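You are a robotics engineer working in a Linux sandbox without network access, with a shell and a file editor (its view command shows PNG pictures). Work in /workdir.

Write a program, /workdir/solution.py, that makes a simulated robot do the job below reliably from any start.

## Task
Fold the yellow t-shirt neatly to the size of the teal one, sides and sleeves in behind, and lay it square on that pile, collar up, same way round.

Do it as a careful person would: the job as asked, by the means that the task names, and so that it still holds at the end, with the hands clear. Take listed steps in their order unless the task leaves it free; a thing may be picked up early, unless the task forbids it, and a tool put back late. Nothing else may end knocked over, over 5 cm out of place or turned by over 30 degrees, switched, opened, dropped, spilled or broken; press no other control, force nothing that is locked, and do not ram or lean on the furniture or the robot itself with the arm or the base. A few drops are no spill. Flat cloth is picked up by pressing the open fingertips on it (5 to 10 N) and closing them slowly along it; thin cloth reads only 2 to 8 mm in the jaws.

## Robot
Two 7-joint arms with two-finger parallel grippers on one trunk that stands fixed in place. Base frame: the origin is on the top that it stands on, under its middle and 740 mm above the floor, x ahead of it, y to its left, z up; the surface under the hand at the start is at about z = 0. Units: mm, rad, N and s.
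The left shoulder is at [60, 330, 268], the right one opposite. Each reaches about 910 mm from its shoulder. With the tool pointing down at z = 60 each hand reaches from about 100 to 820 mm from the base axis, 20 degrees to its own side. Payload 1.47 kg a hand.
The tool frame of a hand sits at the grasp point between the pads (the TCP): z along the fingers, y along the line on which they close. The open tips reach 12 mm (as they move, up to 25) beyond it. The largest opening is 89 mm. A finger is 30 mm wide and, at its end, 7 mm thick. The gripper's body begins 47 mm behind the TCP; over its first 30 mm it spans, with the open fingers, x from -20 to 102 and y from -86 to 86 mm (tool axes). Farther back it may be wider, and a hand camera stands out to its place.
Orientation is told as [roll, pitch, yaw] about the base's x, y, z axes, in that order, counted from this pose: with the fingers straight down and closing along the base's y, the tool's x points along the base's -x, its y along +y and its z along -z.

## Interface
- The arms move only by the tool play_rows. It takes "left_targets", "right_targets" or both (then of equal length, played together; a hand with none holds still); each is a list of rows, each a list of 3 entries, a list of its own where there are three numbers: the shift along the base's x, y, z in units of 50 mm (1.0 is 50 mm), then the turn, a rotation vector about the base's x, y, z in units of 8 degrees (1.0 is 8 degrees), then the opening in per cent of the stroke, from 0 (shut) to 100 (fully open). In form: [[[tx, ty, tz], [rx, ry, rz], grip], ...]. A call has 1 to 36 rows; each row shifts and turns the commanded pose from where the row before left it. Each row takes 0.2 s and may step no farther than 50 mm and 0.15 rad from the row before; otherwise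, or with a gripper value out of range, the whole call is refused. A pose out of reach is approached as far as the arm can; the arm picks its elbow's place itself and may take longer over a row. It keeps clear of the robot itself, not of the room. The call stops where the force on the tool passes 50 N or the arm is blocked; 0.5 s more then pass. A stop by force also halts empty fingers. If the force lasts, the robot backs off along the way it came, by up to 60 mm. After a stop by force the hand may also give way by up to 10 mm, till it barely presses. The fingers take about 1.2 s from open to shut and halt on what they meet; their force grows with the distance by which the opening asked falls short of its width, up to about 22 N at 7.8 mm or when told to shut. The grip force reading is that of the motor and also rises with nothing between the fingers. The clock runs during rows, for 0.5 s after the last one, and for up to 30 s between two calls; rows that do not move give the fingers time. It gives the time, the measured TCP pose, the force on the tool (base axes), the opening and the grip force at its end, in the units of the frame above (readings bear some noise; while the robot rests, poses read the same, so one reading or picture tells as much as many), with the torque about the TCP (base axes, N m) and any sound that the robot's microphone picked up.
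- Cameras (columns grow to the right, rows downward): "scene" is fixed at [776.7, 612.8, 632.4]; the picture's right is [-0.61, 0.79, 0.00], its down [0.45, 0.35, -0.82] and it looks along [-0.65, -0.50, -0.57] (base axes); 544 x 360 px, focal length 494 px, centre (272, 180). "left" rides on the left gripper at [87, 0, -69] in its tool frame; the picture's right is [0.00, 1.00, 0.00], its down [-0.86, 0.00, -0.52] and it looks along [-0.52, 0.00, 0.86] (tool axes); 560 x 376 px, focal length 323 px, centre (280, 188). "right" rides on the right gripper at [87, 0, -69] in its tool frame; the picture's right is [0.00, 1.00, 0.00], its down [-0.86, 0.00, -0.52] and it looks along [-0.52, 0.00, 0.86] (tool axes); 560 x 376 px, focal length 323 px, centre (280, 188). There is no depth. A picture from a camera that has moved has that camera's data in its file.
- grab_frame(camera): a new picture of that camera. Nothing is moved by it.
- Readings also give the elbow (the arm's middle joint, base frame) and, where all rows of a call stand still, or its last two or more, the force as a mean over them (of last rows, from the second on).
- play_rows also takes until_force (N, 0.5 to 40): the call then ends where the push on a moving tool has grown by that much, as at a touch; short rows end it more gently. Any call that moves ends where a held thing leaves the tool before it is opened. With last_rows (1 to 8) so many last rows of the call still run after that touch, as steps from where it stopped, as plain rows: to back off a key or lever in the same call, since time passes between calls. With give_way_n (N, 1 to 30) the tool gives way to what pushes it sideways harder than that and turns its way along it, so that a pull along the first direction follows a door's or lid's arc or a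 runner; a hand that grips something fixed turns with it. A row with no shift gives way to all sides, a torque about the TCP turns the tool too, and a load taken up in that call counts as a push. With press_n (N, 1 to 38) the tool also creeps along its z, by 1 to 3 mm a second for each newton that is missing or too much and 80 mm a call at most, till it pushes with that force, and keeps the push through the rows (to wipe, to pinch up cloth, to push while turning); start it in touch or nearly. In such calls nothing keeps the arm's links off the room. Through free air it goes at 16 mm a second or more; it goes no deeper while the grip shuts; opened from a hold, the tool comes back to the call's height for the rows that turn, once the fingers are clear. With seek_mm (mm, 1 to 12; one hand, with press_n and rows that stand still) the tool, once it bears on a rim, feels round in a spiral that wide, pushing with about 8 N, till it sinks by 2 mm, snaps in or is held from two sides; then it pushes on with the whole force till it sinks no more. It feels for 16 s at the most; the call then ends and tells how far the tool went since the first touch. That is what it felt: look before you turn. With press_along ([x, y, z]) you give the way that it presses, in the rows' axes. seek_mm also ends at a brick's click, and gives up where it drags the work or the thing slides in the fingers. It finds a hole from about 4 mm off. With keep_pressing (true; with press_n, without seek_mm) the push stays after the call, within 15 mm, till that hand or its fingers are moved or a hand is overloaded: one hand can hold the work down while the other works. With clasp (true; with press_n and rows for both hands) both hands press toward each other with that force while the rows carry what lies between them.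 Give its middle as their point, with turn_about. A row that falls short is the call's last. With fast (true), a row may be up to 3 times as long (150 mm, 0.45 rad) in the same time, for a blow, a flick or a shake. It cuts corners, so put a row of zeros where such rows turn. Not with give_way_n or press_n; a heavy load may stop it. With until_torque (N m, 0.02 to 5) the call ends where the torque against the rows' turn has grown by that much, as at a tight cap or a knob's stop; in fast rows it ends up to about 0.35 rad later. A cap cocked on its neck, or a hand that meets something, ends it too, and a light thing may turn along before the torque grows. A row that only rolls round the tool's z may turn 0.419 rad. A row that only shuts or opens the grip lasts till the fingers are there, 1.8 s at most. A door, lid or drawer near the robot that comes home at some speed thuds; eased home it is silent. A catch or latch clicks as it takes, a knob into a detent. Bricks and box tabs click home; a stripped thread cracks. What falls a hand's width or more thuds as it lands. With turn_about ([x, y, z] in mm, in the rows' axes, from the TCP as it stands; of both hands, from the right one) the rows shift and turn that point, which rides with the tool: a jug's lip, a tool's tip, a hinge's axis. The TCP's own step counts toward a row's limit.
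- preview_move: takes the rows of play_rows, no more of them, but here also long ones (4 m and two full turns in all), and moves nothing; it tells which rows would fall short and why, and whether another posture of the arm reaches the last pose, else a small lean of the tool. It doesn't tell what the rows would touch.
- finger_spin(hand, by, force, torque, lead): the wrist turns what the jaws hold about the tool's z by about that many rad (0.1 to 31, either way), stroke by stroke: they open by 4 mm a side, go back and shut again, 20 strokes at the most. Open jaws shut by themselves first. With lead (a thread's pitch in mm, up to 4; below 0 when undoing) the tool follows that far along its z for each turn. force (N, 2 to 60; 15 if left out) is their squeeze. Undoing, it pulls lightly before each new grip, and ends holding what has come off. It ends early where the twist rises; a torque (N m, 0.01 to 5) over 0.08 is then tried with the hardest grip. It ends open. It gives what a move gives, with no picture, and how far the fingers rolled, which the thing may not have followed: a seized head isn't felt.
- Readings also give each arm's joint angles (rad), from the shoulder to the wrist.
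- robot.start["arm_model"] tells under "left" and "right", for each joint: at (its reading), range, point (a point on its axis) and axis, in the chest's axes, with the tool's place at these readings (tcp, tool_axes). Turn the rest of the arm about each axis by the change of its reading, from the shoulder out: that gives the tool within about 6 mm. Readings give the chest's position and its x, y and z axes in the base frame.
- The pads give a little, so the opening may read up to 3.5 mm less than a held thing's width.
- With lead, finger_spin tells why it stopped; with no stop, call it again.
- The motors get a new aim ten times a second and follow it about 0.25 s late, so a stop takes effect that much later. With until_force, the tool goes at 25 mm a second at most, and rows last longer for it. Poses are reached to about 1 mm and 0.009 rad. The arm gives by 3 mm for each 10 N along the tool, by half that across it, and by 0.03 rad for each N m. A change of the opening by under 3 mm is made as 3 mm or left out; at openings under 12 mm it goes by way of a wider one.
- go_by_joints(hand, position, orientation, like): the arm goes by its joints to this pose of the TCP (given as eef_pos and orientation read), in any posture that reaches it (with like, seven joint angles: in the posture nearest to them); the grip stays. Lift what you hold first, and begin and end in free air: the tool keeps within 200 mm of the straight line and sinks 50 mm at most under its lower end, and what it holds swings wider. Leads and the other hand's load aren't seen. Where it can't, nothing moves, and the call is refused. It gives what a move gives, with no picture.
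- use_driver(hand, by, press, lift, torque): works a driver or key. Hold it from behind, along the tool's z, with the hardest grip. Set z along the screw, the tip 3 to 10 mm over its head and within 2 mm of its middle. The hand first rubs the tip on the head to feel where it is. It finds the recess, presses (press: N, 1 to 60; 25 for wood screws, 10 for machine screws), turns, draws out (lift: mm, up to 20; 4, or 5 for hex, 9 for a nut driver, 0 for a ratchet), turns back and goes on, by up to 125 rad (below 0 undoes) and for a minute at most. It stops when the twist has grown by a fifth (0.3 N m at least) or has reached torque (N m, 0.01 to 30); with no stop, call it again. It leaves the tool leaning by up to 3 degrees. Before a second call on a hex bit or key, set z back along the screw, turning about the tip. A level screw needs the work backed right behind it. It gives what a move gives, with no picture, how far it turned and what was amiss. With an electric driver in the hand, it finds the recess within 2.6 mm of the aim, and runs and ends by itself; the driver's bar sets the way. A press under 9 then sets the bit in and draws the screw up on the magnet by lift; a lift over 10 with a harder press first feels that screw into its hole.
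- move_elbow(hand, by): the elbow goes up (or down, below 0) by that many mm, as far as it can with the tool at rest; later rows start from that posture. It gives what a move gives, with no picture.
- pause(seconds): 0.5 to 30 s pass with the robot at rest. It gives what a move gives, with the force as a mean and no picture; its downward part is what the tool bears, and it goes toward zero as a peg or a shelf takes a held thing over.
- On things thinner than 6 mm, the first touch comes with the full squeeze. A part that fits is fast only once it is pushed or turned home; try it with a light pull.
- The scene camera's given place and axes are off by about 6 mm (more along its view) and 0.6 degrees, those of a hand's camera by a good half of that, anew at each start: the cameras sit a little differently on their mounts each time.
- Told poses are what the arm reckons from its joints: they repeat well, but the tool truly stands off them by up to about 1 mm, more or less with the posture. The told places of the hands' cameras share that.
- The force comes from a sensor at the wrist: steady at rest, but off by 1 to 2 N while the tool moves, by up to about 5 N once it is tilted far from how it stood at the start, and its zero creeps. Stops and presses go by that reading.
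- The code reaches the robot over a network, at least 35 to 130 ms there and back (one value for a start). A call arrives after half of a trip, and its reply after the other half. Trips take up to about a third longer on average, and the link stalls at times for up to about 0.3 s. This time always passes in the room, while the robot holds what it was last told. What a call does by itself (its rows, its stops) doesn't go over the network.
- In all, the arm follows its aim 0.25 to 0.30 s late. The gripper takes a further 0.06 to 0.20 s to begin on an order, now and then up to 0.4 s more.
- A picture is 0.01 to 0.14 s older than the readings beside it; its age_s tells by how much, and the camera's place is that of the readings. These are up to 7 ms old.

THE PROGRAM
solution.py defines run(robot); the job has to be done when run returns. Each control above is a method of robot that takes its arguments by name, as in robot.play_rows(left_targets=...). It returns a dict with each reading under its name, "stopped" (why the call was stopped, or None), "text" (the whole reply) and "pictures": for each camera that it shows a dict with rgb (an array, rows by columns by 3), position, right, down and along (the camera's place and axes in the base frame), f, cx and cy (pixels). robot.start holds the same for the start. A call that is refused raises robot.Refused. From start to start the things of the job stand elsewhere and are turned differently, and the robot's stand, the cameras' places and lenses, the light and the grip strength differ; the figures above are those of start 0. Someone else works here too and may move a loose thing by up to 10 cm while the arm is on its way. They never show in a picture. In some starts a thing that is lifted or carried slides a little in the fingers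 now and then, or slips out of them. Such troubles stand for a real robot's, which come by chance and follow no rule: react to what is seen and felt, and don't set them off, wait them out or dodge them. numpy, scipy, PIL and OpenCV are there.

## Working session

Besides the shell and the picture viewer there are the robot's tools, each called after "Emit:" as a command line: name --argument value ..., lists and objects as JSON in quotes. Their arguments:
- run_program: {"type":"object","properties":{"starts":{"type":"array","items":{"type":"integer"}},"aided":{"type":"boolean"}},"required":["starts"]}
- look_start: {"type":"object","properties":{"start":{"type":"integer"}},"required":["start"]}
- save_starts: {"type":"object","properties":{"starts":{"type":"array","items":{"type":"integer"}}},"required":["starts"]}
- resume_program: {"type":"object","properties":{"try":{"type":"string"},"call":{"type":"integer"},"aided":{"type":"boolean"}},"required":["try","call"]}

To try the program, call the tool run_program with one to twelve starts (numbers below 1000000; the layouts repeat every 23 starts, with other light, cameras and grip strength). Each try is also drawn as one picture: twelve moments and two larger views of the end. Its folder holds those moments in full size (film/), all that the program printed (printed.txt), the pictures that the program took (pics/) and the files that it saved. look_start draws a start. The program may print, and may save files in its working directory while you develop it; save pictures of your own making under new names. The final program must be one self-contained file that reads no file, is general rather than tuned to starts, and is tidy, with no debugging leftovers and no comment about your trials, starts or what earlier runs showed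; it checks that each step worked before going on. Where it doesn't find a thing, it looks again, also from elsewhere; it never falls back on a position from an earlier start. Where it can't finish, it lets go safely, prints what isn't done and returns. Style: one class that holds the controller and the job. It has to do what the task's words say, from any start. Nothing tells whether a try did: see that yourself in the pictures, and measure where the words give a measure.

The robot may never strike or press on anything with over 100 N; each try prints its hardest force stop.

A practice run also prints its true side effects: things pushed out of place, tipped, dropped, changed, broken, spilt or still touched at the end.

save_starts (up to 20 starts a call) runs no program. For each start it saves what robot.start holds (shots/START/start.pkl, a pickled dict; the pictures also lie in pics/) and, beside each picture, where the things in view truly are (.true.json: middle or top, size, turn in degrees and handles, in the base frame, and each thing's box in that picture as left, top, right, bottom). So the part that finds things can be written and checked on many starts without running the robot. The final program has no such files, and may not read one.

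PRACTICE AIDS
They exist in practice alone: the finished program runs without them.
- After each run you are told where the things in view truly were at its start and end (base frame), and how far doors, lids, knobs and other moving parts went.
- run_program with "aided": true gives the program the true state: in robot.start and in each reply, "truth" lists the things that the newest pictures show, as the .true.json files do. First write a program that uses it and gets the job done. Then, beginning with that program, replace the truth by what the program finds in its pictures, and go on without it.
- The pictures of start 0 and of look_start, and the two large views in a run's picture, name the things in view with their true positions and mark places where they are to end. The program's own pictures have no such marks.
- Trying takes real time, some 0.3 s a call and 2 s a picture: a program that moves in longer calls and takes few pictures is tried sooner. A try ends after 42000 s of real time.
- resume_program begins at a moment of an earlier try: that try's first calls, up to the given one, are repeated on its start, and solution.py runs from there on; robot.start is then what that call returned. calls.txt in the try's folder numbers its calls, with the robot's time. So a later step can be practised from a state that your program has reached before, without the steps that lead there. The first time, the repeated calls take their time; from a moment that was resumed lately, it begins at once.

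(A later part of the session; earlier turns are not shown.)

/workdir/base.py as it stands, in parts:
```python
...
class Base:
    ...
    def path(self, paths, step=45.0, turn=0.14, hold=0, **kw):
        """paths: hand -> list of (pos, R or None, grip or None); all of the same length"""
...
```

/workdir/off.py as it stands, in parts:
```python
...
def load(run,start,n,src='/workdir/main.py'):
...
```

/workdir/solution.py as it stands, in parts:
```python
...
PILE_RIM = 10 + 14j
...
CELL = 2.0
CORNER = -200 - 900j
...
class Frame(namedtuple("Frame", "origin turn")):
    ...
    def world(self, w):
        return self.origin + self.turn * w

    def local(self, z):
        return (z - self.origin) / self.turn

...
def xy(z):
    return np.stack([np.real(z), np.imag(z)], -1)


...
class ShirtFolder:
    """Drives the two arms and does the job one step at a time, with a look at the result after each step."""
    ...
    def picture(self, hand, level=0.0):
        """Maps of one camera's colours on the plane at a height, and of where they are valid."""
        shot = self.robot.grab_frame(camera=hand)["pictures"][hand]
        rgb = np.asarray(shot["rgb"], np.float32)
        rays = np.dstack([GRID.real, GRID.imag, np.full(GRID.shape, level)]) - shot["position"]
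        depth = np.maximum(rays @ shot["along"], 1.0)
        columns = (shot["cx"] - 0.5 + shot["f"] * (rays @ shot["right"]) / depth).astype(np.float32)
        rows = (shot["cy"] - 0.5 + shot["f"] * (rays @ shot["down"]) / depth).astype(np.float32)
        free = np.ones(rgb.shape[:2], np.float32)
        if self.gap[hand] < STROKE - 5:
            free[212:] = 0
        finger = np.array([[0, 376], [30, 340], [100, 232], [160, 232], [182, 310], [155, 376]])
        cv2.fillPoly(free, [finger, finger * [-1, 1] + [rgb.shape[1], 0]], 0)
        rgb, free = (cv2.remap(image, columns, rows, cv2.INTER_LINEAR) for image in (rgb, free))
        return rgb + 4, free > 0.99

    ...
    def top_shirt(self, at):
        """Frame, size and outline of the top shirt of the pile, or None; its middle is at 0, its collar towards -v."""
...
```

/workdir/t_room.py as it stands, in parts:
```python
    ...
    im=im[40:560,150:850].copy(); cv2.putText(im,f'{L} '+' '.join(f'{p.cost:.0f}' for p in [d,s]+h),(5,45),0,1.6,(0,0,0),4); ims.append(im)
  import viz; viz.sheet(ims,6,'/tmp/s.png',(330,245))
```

View /workdir/runs/024_start369/film.png

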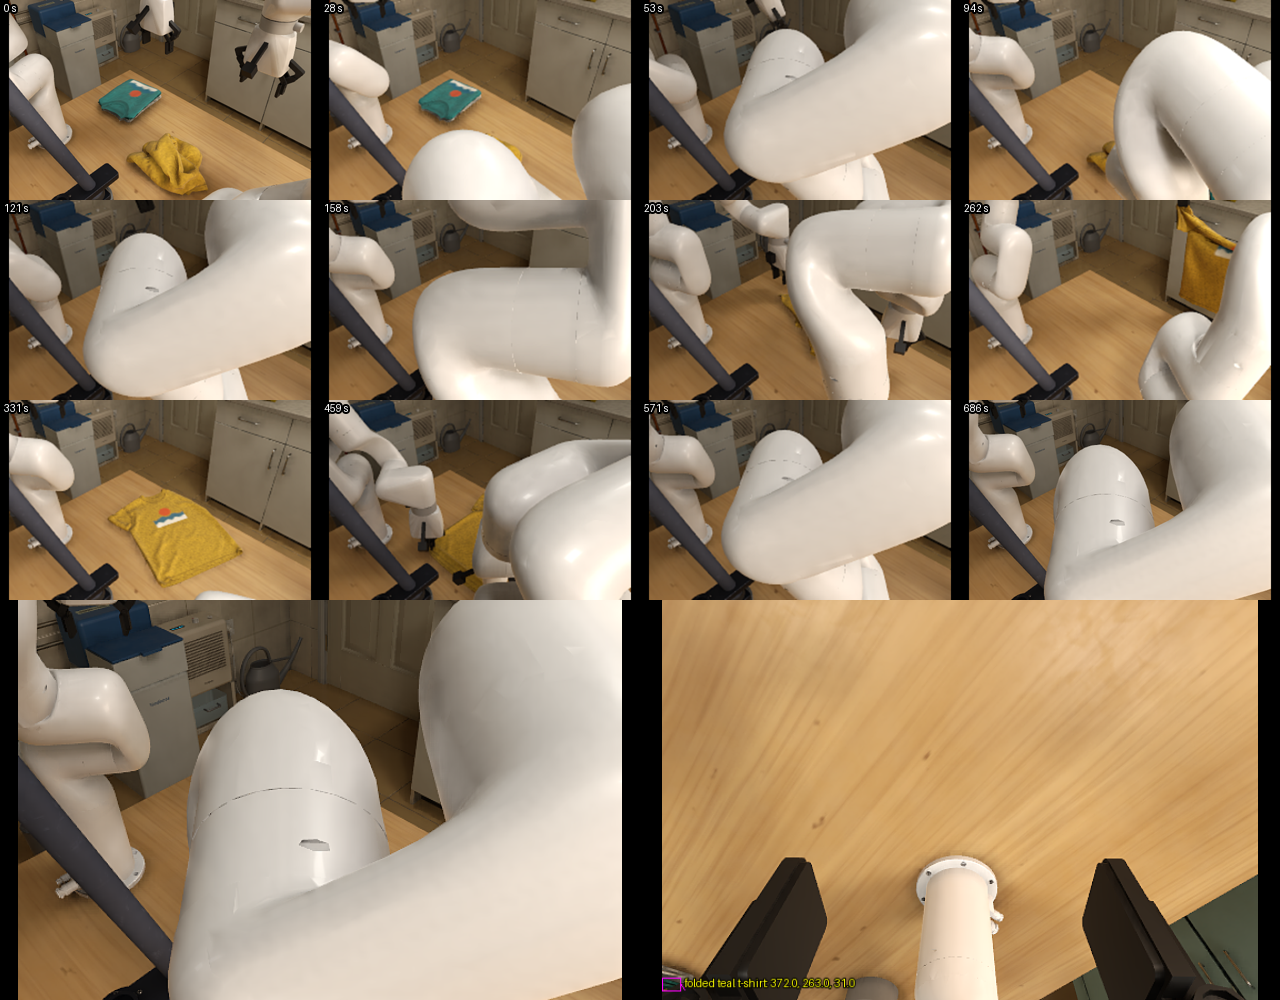

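```bash
cd /workdir && cat > /tmp/verify.py <<'E'
import sys,glob,json,pickle,cv2,numpy as np
sys.path.insert(0,'/workdir')
import solution as S
from solution import *
TEAL={369:(367+271j,97),371:(304-201j,-64),373:(575+128j,61),375:(394+234j,17),377:(475+235j,47),379:(393+777j,86),381:(777+331j,26),383:(652+505j,50),385:(493+236j,48),387:(349+222j,83),389:(458+259j,56),391:(184+638j,84)}
class R:
    start=pickle.load(open('/workdir/shots/0/start.pkl','rb'))
    def grab_frame(s,camera):
        d=json.load(open(s.p[:-4]+'.json')); d={k:np.array(v) if isinstance(v,list) else v for k,v in d.items()}
        d['rgb']=cv2.imread(s.p)[...,::-1]; return {'pictures':{camera:d}}
def top(job,p,stacked):
    job.robot.p=p; job.stacked=stacked; job.fly=lambda g:None
    return job.top_shirt(400+0j)
def crop(job,p,f,level,box,tag):
    job.robot.p=p; rgb=job.picture('left',level)[0]
    u,v=np.meshgrid(np.arange(-140,140,.9),np.arange(-160,160,.9)); k=(f.world(u+1j*v)-CORNER)/CELL
    im=cv2.remap(rgb,k.imag.astype(np.float32),k.real.astype(np.float32),cv2.INTER_CUBIC).clip(0,255).astype(np.uint8)[...,::-1].copy()
    cv2.rectangle(im,(int((140-box.real/2)/.9),int((160-box.imag/2)/.9)),(int((140+box.real/2)/.9),int((160+box.imag/2)/.9)),(255,0,0),1)
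    cv2.putText(im,tag,(5,20),0,.6,(255,255,255),2); return im
ims=[]
for s,(o,yaw) in TEAL.items():
    job=ShirtFolder(R())
    P=sorted(glob.glob(f'runs/024_start{s}/pics/*_left.png')+glob.glob(f'runs/024_start{s}/pics/*_right.png'),key=lambda p:int(p.split('/')[-1].split('_')[0]))
    last=None; firstload=None; pile=None
    for p in P[::-1]:
        t=top(job,p,False)
        if t and abs(t.size+PILE_RIM-(189+229j))<16: pile=t; break
        y=top(job,p,True)
        if y and abs(y.size-(195+230j))<40:
            last=last or (p,y); firstload=(p,y)
    size=pile.size+PILE_RIM; p,y=firstload
    w=xy(pile.frame.local(y.rim)); half=xy(size)/2
    low,high=w.min(0)+half,w.max(0)-half
    q,z=last
    print(s,'pile',np.round(size),'loaded: edges',np.round([low[0],high[0],low[1],high[1]]),'size diff',np.round(high-low),'turn %.0f'%np.degrees(np.angle(y.frame.turn/pile.frame.turn)),
      '| end: size',np.round(z.size),'off home %.0f'%abs(z.frame.origin-o),'turn %.0f'%np.degrees(np.angle(-z.frame.turn*np.exp(-1j*np.radians(yaw)))),'last pic' if q==P[-1] else 'NOT LAST '+q[-14:])
    ims+=[crop(job,p,pile.frame,54,size,f'{s} loaded'),crop(job,P[-1],z.frame,54,size,f'{s} end')]
cv2.imwrite('/tmp/s.png',np.vstack([np.hstack(ims[i:i+6]) for i in range(0,24,6)]))
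E
python3 /tmp/verify.py
```

```text
369 pile (184+226j) loaded: edges [-17.   9.  -6.  11.] size diff [26. 17.] turn 5 | end: size (217+250j) off home 14 turn 5 last pic
371 pile (187+227j) loaded: edges [-3.  1. -3.  2.] size diff [4. 5.] turn -0 | end: size (195+232j) off home 10 turn 5 last pic
373 pile (188+229j) loaded: edges [-5.  9. -6. 11.] size diff [14. 17.] turn -0 | end: size (203+240j) off home 25 turn 10 last pic
375 pile (187+227j) loaded: edges [ 8. 18. -7. -7.] size diff [10.  0.] turn 3 | end: size (189+222j) off home 10 turn 4 last pic
377 pile (182+223j) loaded: edges [-3. 11. -7.  3.] size diff [14. 10.] turn -0 | end: size (196+235j) off home 4 turn 8 last pic
379 pile (184+226j) loaded: edges [0. 5. 1. 5.] size diff [5. 4.] turn 1 | end: size (192+231j) off home 6 turn 1 last pic
381 pile (184+226j) loaded: edges [-5.  2. -9.  1.] size diff [ 6. 10.] turn -1 | end: size (188+233j) off home 13 turn 6 last pic
383 pile (187+228j) loaded: edges [ 1. 10. -3.  8.] size diff [ 9. 11.] turn -1 | end: size (200+239j) off home 11 turn -3 last pic
385 pile (187+226j) loaded: edges [-8.  4. -4.  8.] size diff [12. 12.] turn -3 | end: size (198+230j) off home 9 turn -6 last pic
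387 pile (186+228j) loaded: edges [-1. 15. -3. 13.] size diff [16. 16.] turn 2 | end: size (197+243j) off home 18 turn 2 last pic
389 pile (190+233j) loaded: edges [-15.   5.  -6.   5.] size diff [20. 12.] turn -0 | end: size (212+243j) off home 8 turn 2 last pic
391 pile (184+226j) loaded: edges [-11.   5.  -3.   5.] size diff [16.  8.] turn -0 | end: size (202+234j) off home 6 turn 2 last pic
```

View /tmp/s.png

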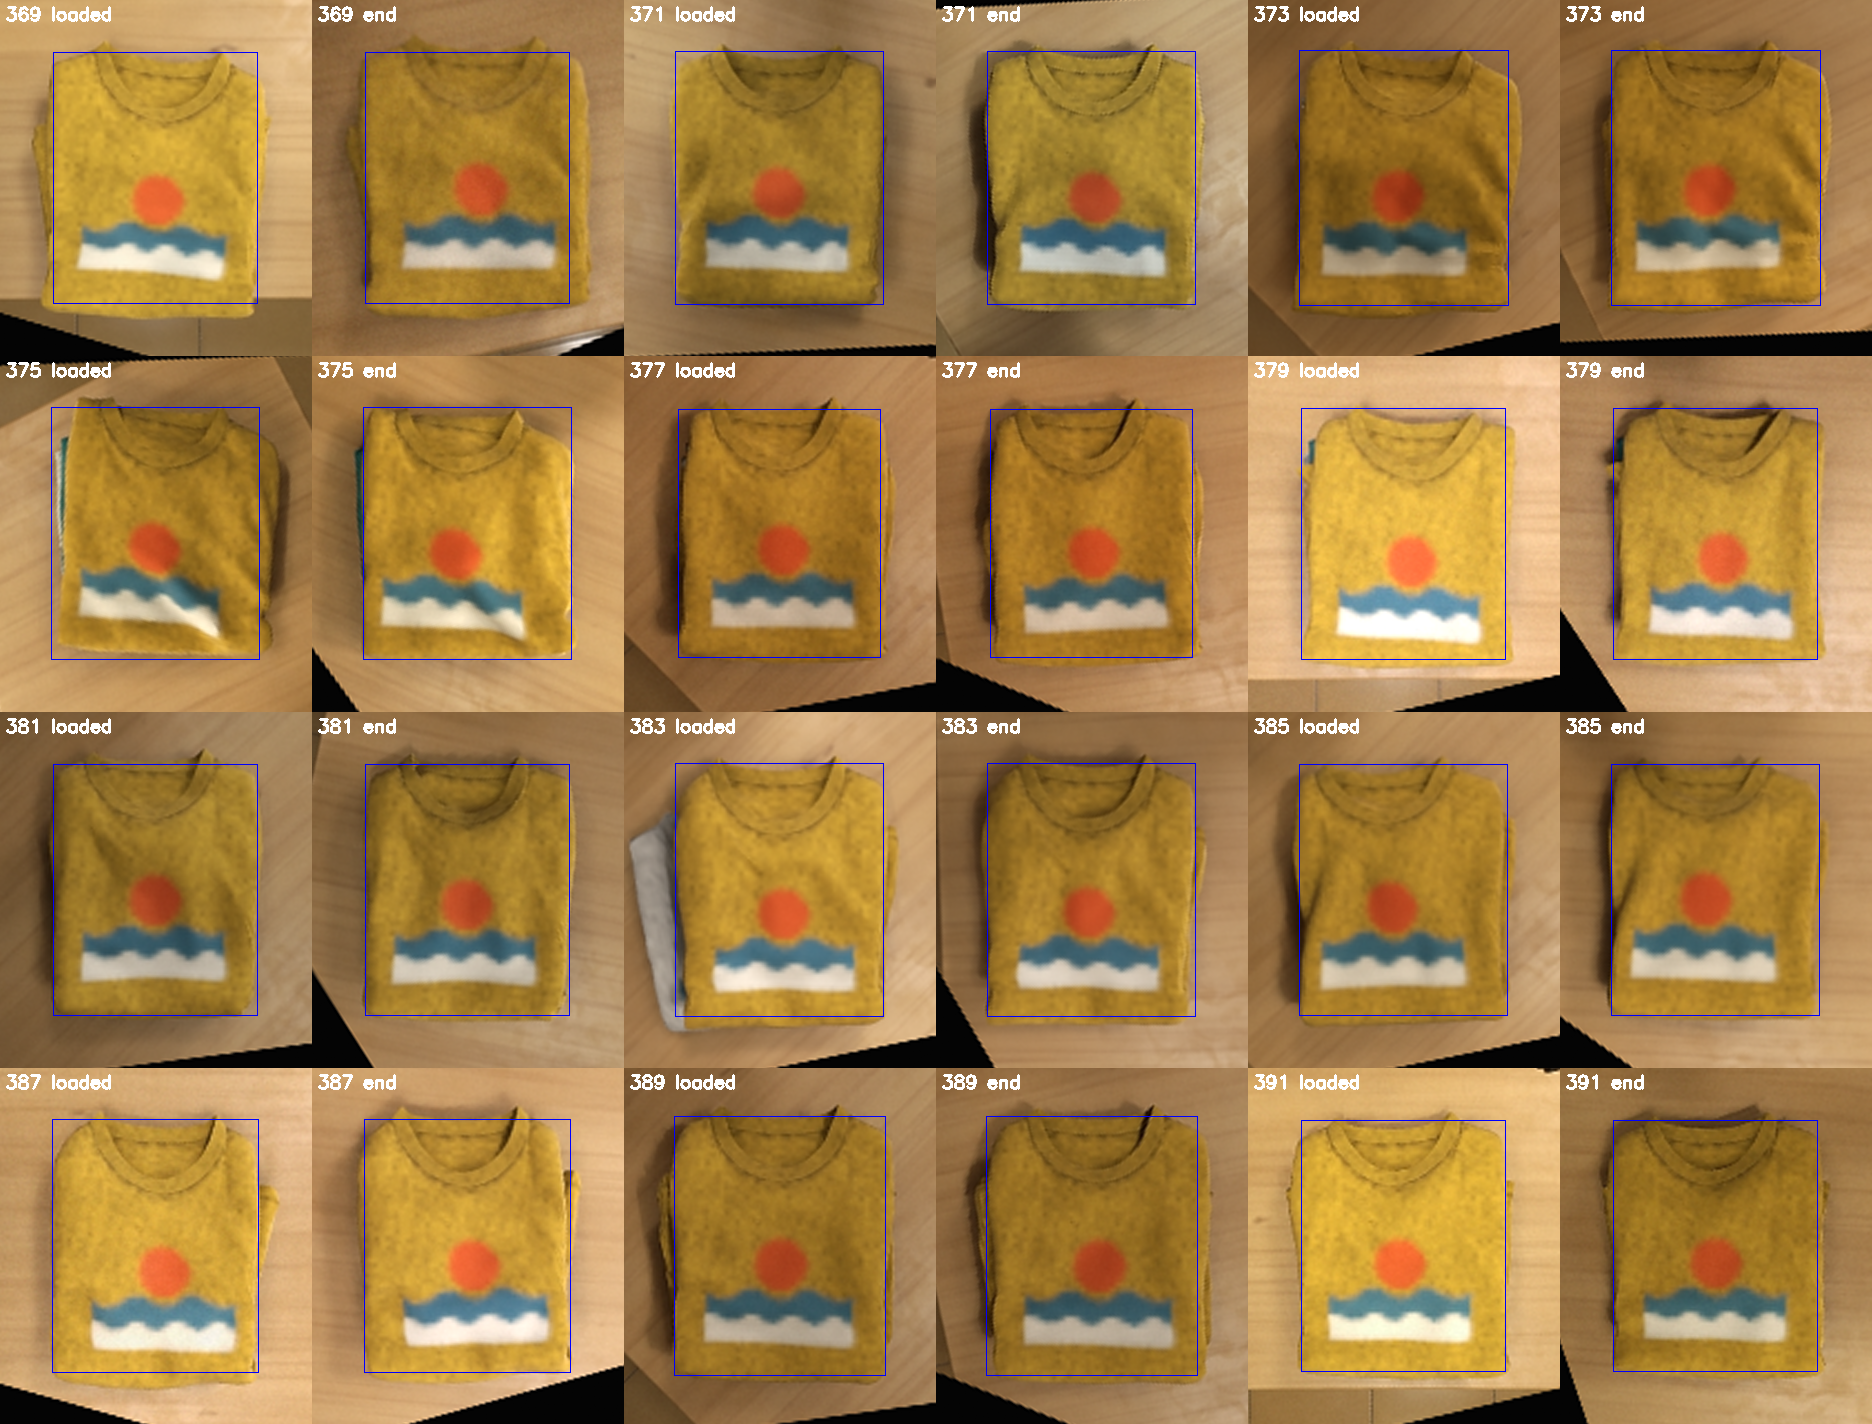

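```bash
cd /workdir && python3 - <<'E'
import glob,json,cv2,numpy as np
seen=set()
for p in sorted(glob.glob('shots/*/pics/*.true.json')+glob.glob('shots/*/*.true.json')):
    d=json.load(open(p)); d=d if isinstance(d,list) else d.get('things',d)
    for t in d:
        if isinstance(t,dict) and 'teal' in t.get('name',''): seen.add(str(t.get('size')))
print('true teal sizes',seen)
ims=[]
for s,n in ((383,8),(369,4),(375,4)):
    P=sorted(glob.glob(f'runs/024_start{s}/pics/*_left.png')+glob.glob(f'runs/024_start{s}/pics/*_right.png'),key=lambda p:int(p.split('/')[-1].split('_')[0]))
    for p in P[-n:]:
        im=cv2.imread(p)[:330,60:500].copy(); cv2.putText(im,f'{s} '+p.split('/')[-1][:-4],(5,20),0,.7,(255,255,255),2); ims.append(im)
cv2.imwrite('/tmp/s.png',np.vstack([np.hstack(ims[i:i+4]) for i in range(0,16,4)]))
E
```

```text
true teal sizes {'[189.0, 229.0, 21.0]'}
```

View /tmp/s.png

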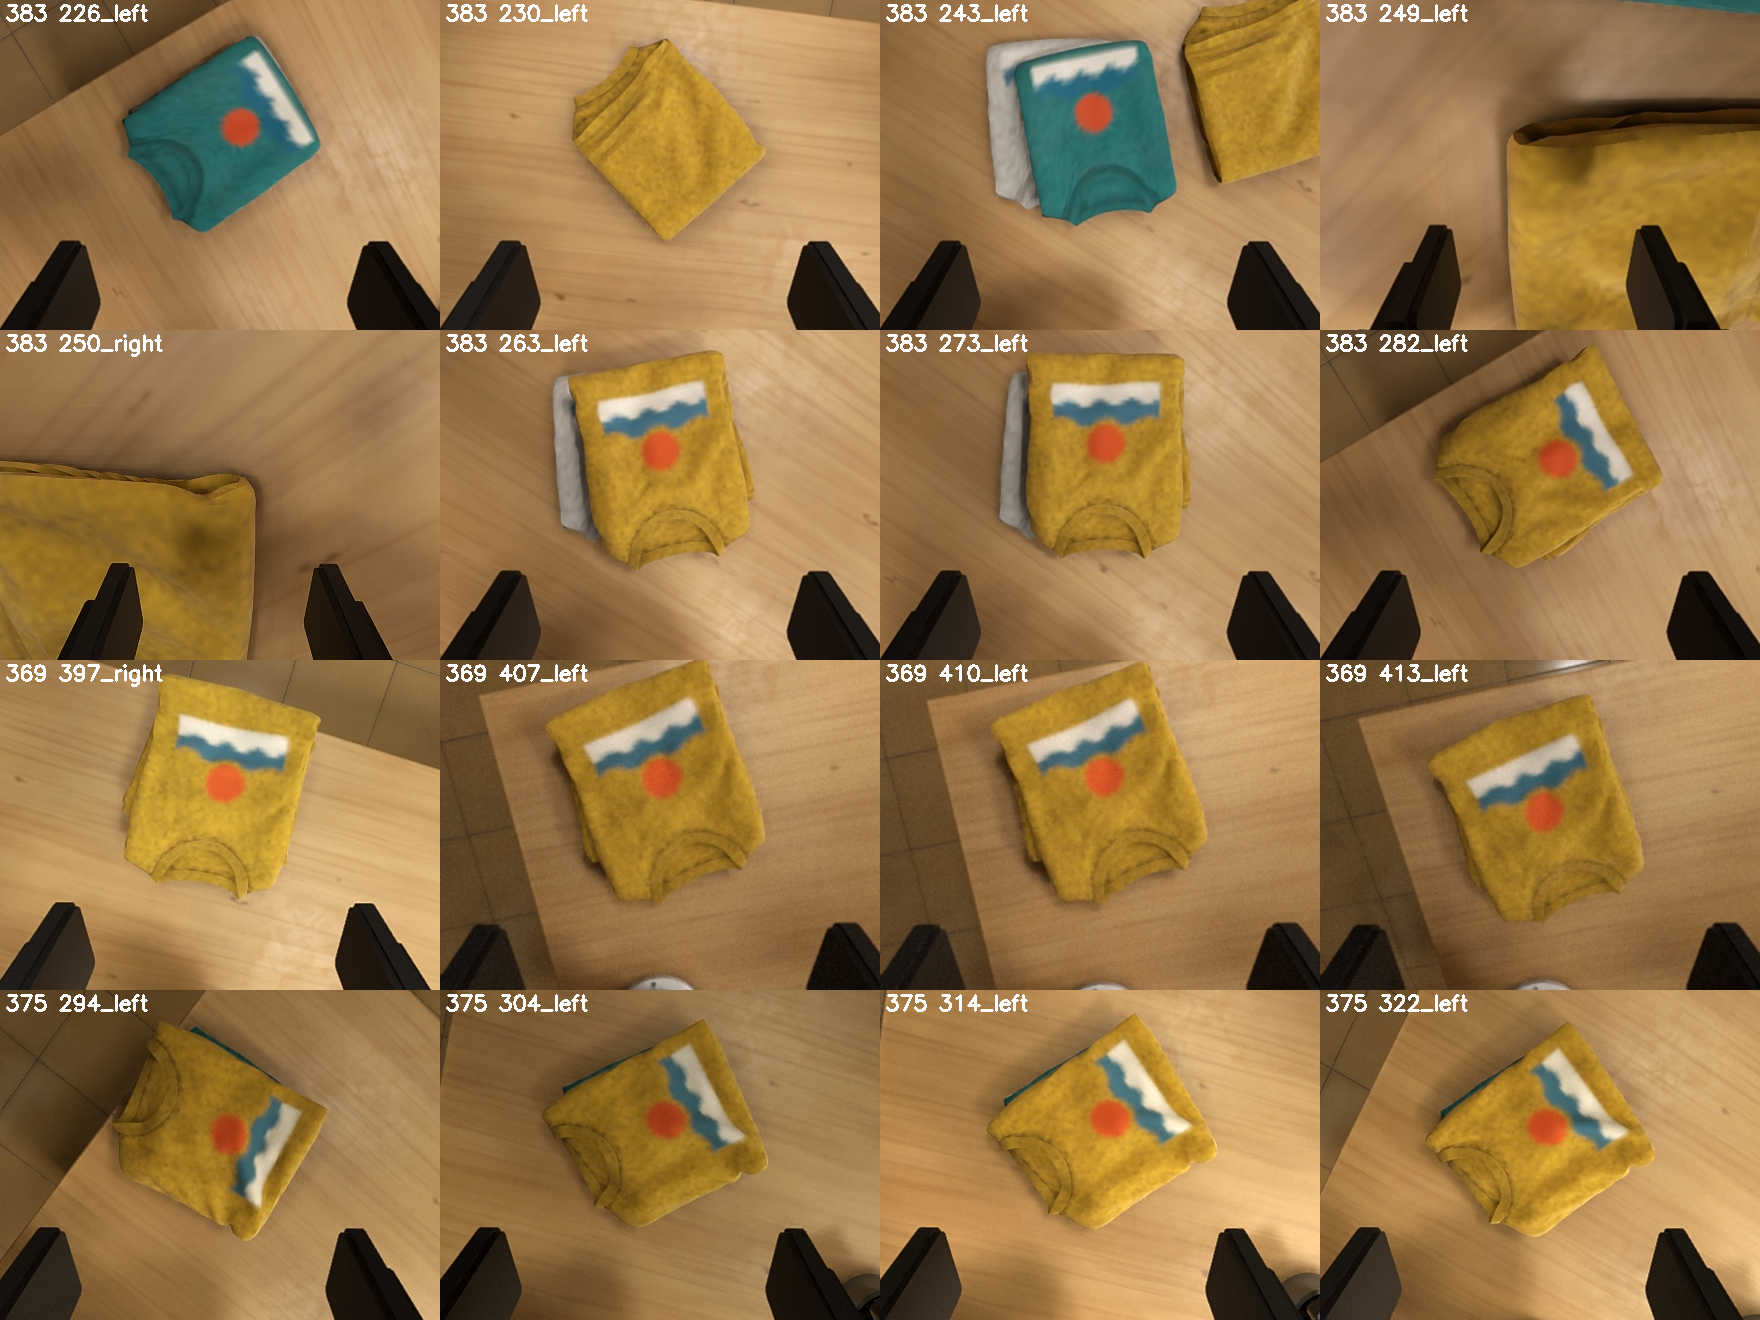

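View /workdir/runs/024_start383/film.png

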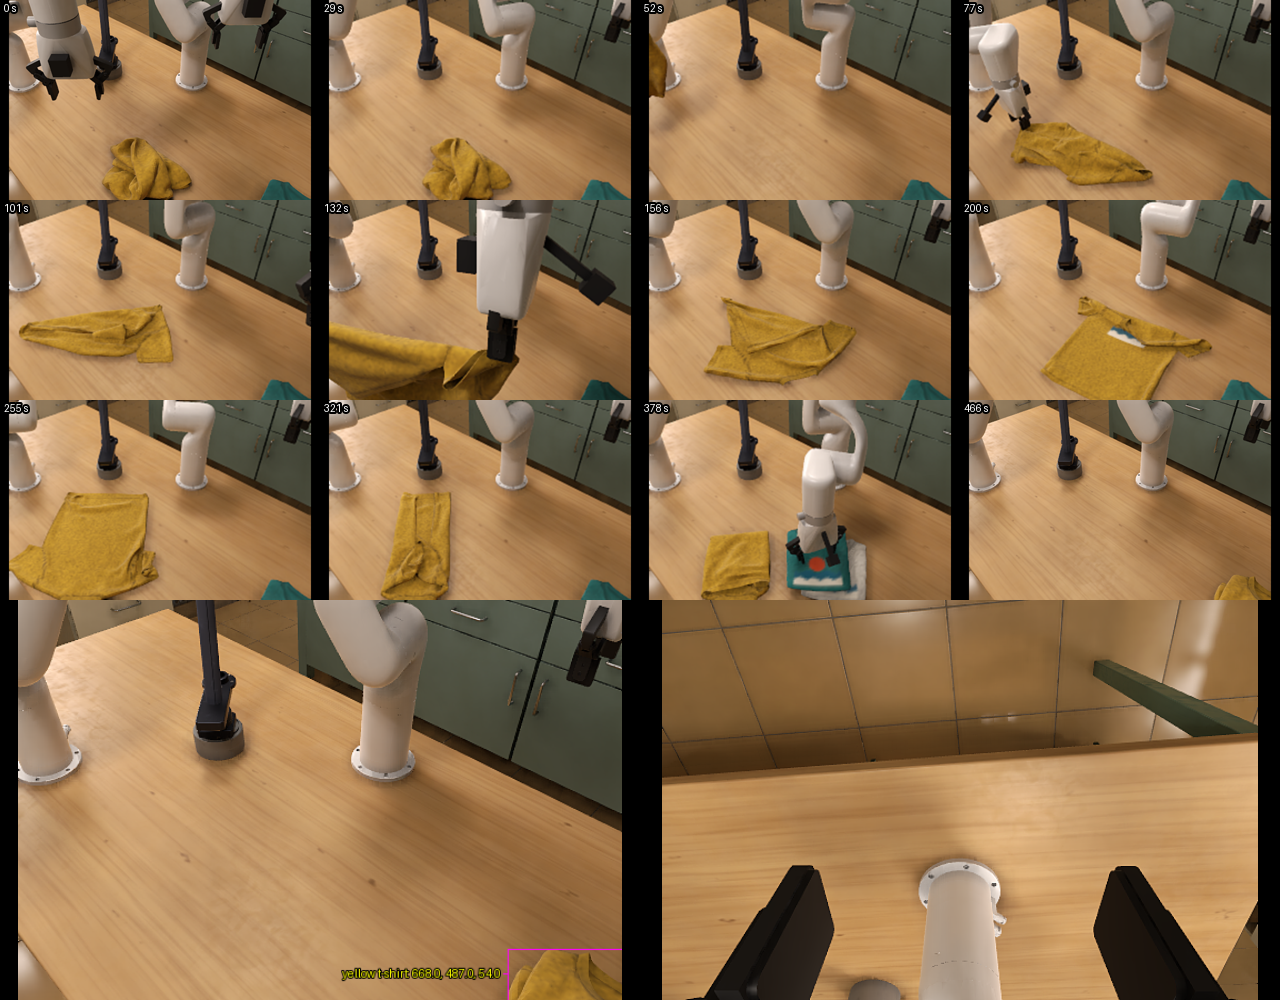

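```bash
cd /workdir && cat > /tmp/stick.py <<'E'
import sys
src=open('/tmp/verify.py').read().split('ims=[]')[0]
exec(src)
def stick(y):
    best=None
    for a in np.radians(np.arange(-8,8.1,.5)):
        w=y.frame.local(y.rim)*np.exp(1j*a); prof=[]
        for s in (1,-1):
            prof.append(np.array([(s*w.real[np.abs(w.imag-v)<4]).max() for v in np.arange(-80,97,4)]))
        b=np.array([w.imag[np.abs(w.real-u)<4].max() for u in np.arange(-72,73,4)])
        c=sum(np.abs(p-np.median(p)).sum() for p in prof+[b])
        if best is None or c<best[0]: best=(c,[round(p.max()-np.median(p)) for p in prof+[b]],round(np.median(prof[0])+np.median(prof[1])),round(np.ptp(w.real)),round(np.ptp(w.imag)))
    return best[1:]
for run in sys.argv[1:]:
  for d in sorted(glob.glob(f'runs/{run}_start*')):
    job=ShirtFolder(R())
    P=sorted(glob.glob(d+'/pics/*_left.png')+glob.glob(d+'/pics/*_right.png'),key=lambda p:int(p.split('/')[-1].split('_')[0]))
    res=[]
    for p in P[::-1]:
        t=top(job,p,False)
        if t and abs(t.size+PILE_RIM-(189+229j))<16: break
        y=top(job,p,True)
        if y and abs(y.size-(195+230j))<40: res.append(stick(y))
    print(d[-12:],'views',len(res),'stick-out (right,left,bottom) median',np.median([r[0] for r in res],0),'last',res[0][0],'| body width',np.median([r[1] for r in res]),'overall',np.median([r[2] for r in res]),'x',np.median([r[3] for r in res]),flush=True)
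E
python3 /tmp/stick.py 024 023
```

```text
024_start369 views 2 stick-out (right,left,bottom) median [ 4.  11.5  2.5] last [3, 12, 3] | body width 196.5 overall 213.0 x 247.0
024_start371 views 4 stick-out (right,left,bottom) median [3. 4. 1.] last [3, 4, 1] | body width 186.5 overall 192.0 x 233.0
024_start373 views 4 stick-out (right,left,bottom) median [5.5 4.  3. ] last [6, 3, 3] | body width 193.5 overall 203.0 x 242.5
024_start375 views 7 stick-out (right,left,bottom) median [4. 1. 1.] last [5, 1, 1] | body width 184.0 overall 189.0 x 222.0
024_start377 views 3 stick-out (right,left,bottom) median [5. 5. 2.] last [5, 5, 2] | body width 185.0 overall 197.0 x 235.0
024_start379 views 2 stick-out (right,left,bottom) median [5.5 6.  1. ] last [6, 6, 1] | body width 179.0 overall 190.5 x 231.0
024_start381 views 3 stick-out (right,left,bottom) median [4. 4. 1.] last [4, 4, 2] | body width 183.0 overall 190.0 x 236.0
024_start383 views 3 stick-out (right,left,bottom) median [10.  5.  1.] last [10, 6, 1] | body width 183.0 overall 198.0 x 239.0
024_start385 views 3 stick-out (right,left,bottom) median [9. 3. 1.] last [9, 3, 1] | body width 187.0 overall 199.0 x 234.0
024_start387 views 2 stick-out (right,left,bottom) median [14.5  2.   2.5] last [13, 2, 2] | body width 182.5 overall 199.0 x 243.0
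024_start389 views 3 stick-out (right,left,bottom) median [1. 6. 2.] last [2, 7, 2] | body width 203.0 overall 210.0 x 245.0
024_start391 views 3 stick-out (right,left,bottom) median [7. 9. 2.] last [7, 8, 1] | body width 187.0 overall 202.0 x 234.0
023_start368 views 3 stick-out (right,left,bottom) median [5. 5. 2.] last [5, 5, 2] | body width 195.0 overall 204.0 x 236.0
023_start370 views 3 stick-out (right,left,bottom) median [4. 1. 2.] last [4, 1, 2] | body width 192.0 overall 198.0 x 234.0
023_start372 views 3 stick-out (right,left,bottom) median [6. 5. 1.] last [8, 5, 1] | body width 195.0 overall 206.0 x 235.0
023_start374 views 2 stick-out (right,left,bottom) median [6. 9. 2.] last [5, 9, 2] | body width 193.5 overall 208.0 x 245.0
023_start376 views 4 stick-out (right,left,bottom) median [5.5 2.  5.5] last [6, 2, 6] | body width 194.0 overall 202.5 x 244.5
023_start378 views 3 stick-out (right,left,bottom) median [7. 2. 1.] last [8, 2, 1] | body width 203.0 overall 212.0 x 248.0
023_start380 views 3 stick-out (right,left,bottom) median [5. 5. 3.] last [6, 7, 3] | body width 187.0 overall 197.0 x 230.0
023_start382 views 2 stick-out (right,left,bottom) median [3.5 2.  1.5] last [3, 2, 1] | body width 189.0 overall 194.5 x 232.5
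023_start384 views 3 stick-out (right,left,bottom) median [5. 4. 1.] last [3, 3, 1] | body width 190.0 overall 199.0 x 224.0
023_start386 views 2 stick-out (right,left,bottom) median [4.5 2.5 1. ] last [4, 3, 1] | body width 180.0 overall 186.5 x 235.0
023_start388 views 3 stick-out (right,left,bottom) median [3. 4. 1.] last [3, 4, 1] | body width 181.0 overall 189.0 x 234.0
023_start390 views 2 stick-out (right,left,bottom) median [6. 3. 2.] last [7, 3, 2] | body width 193.0 overall 202.0 x 238.0
```

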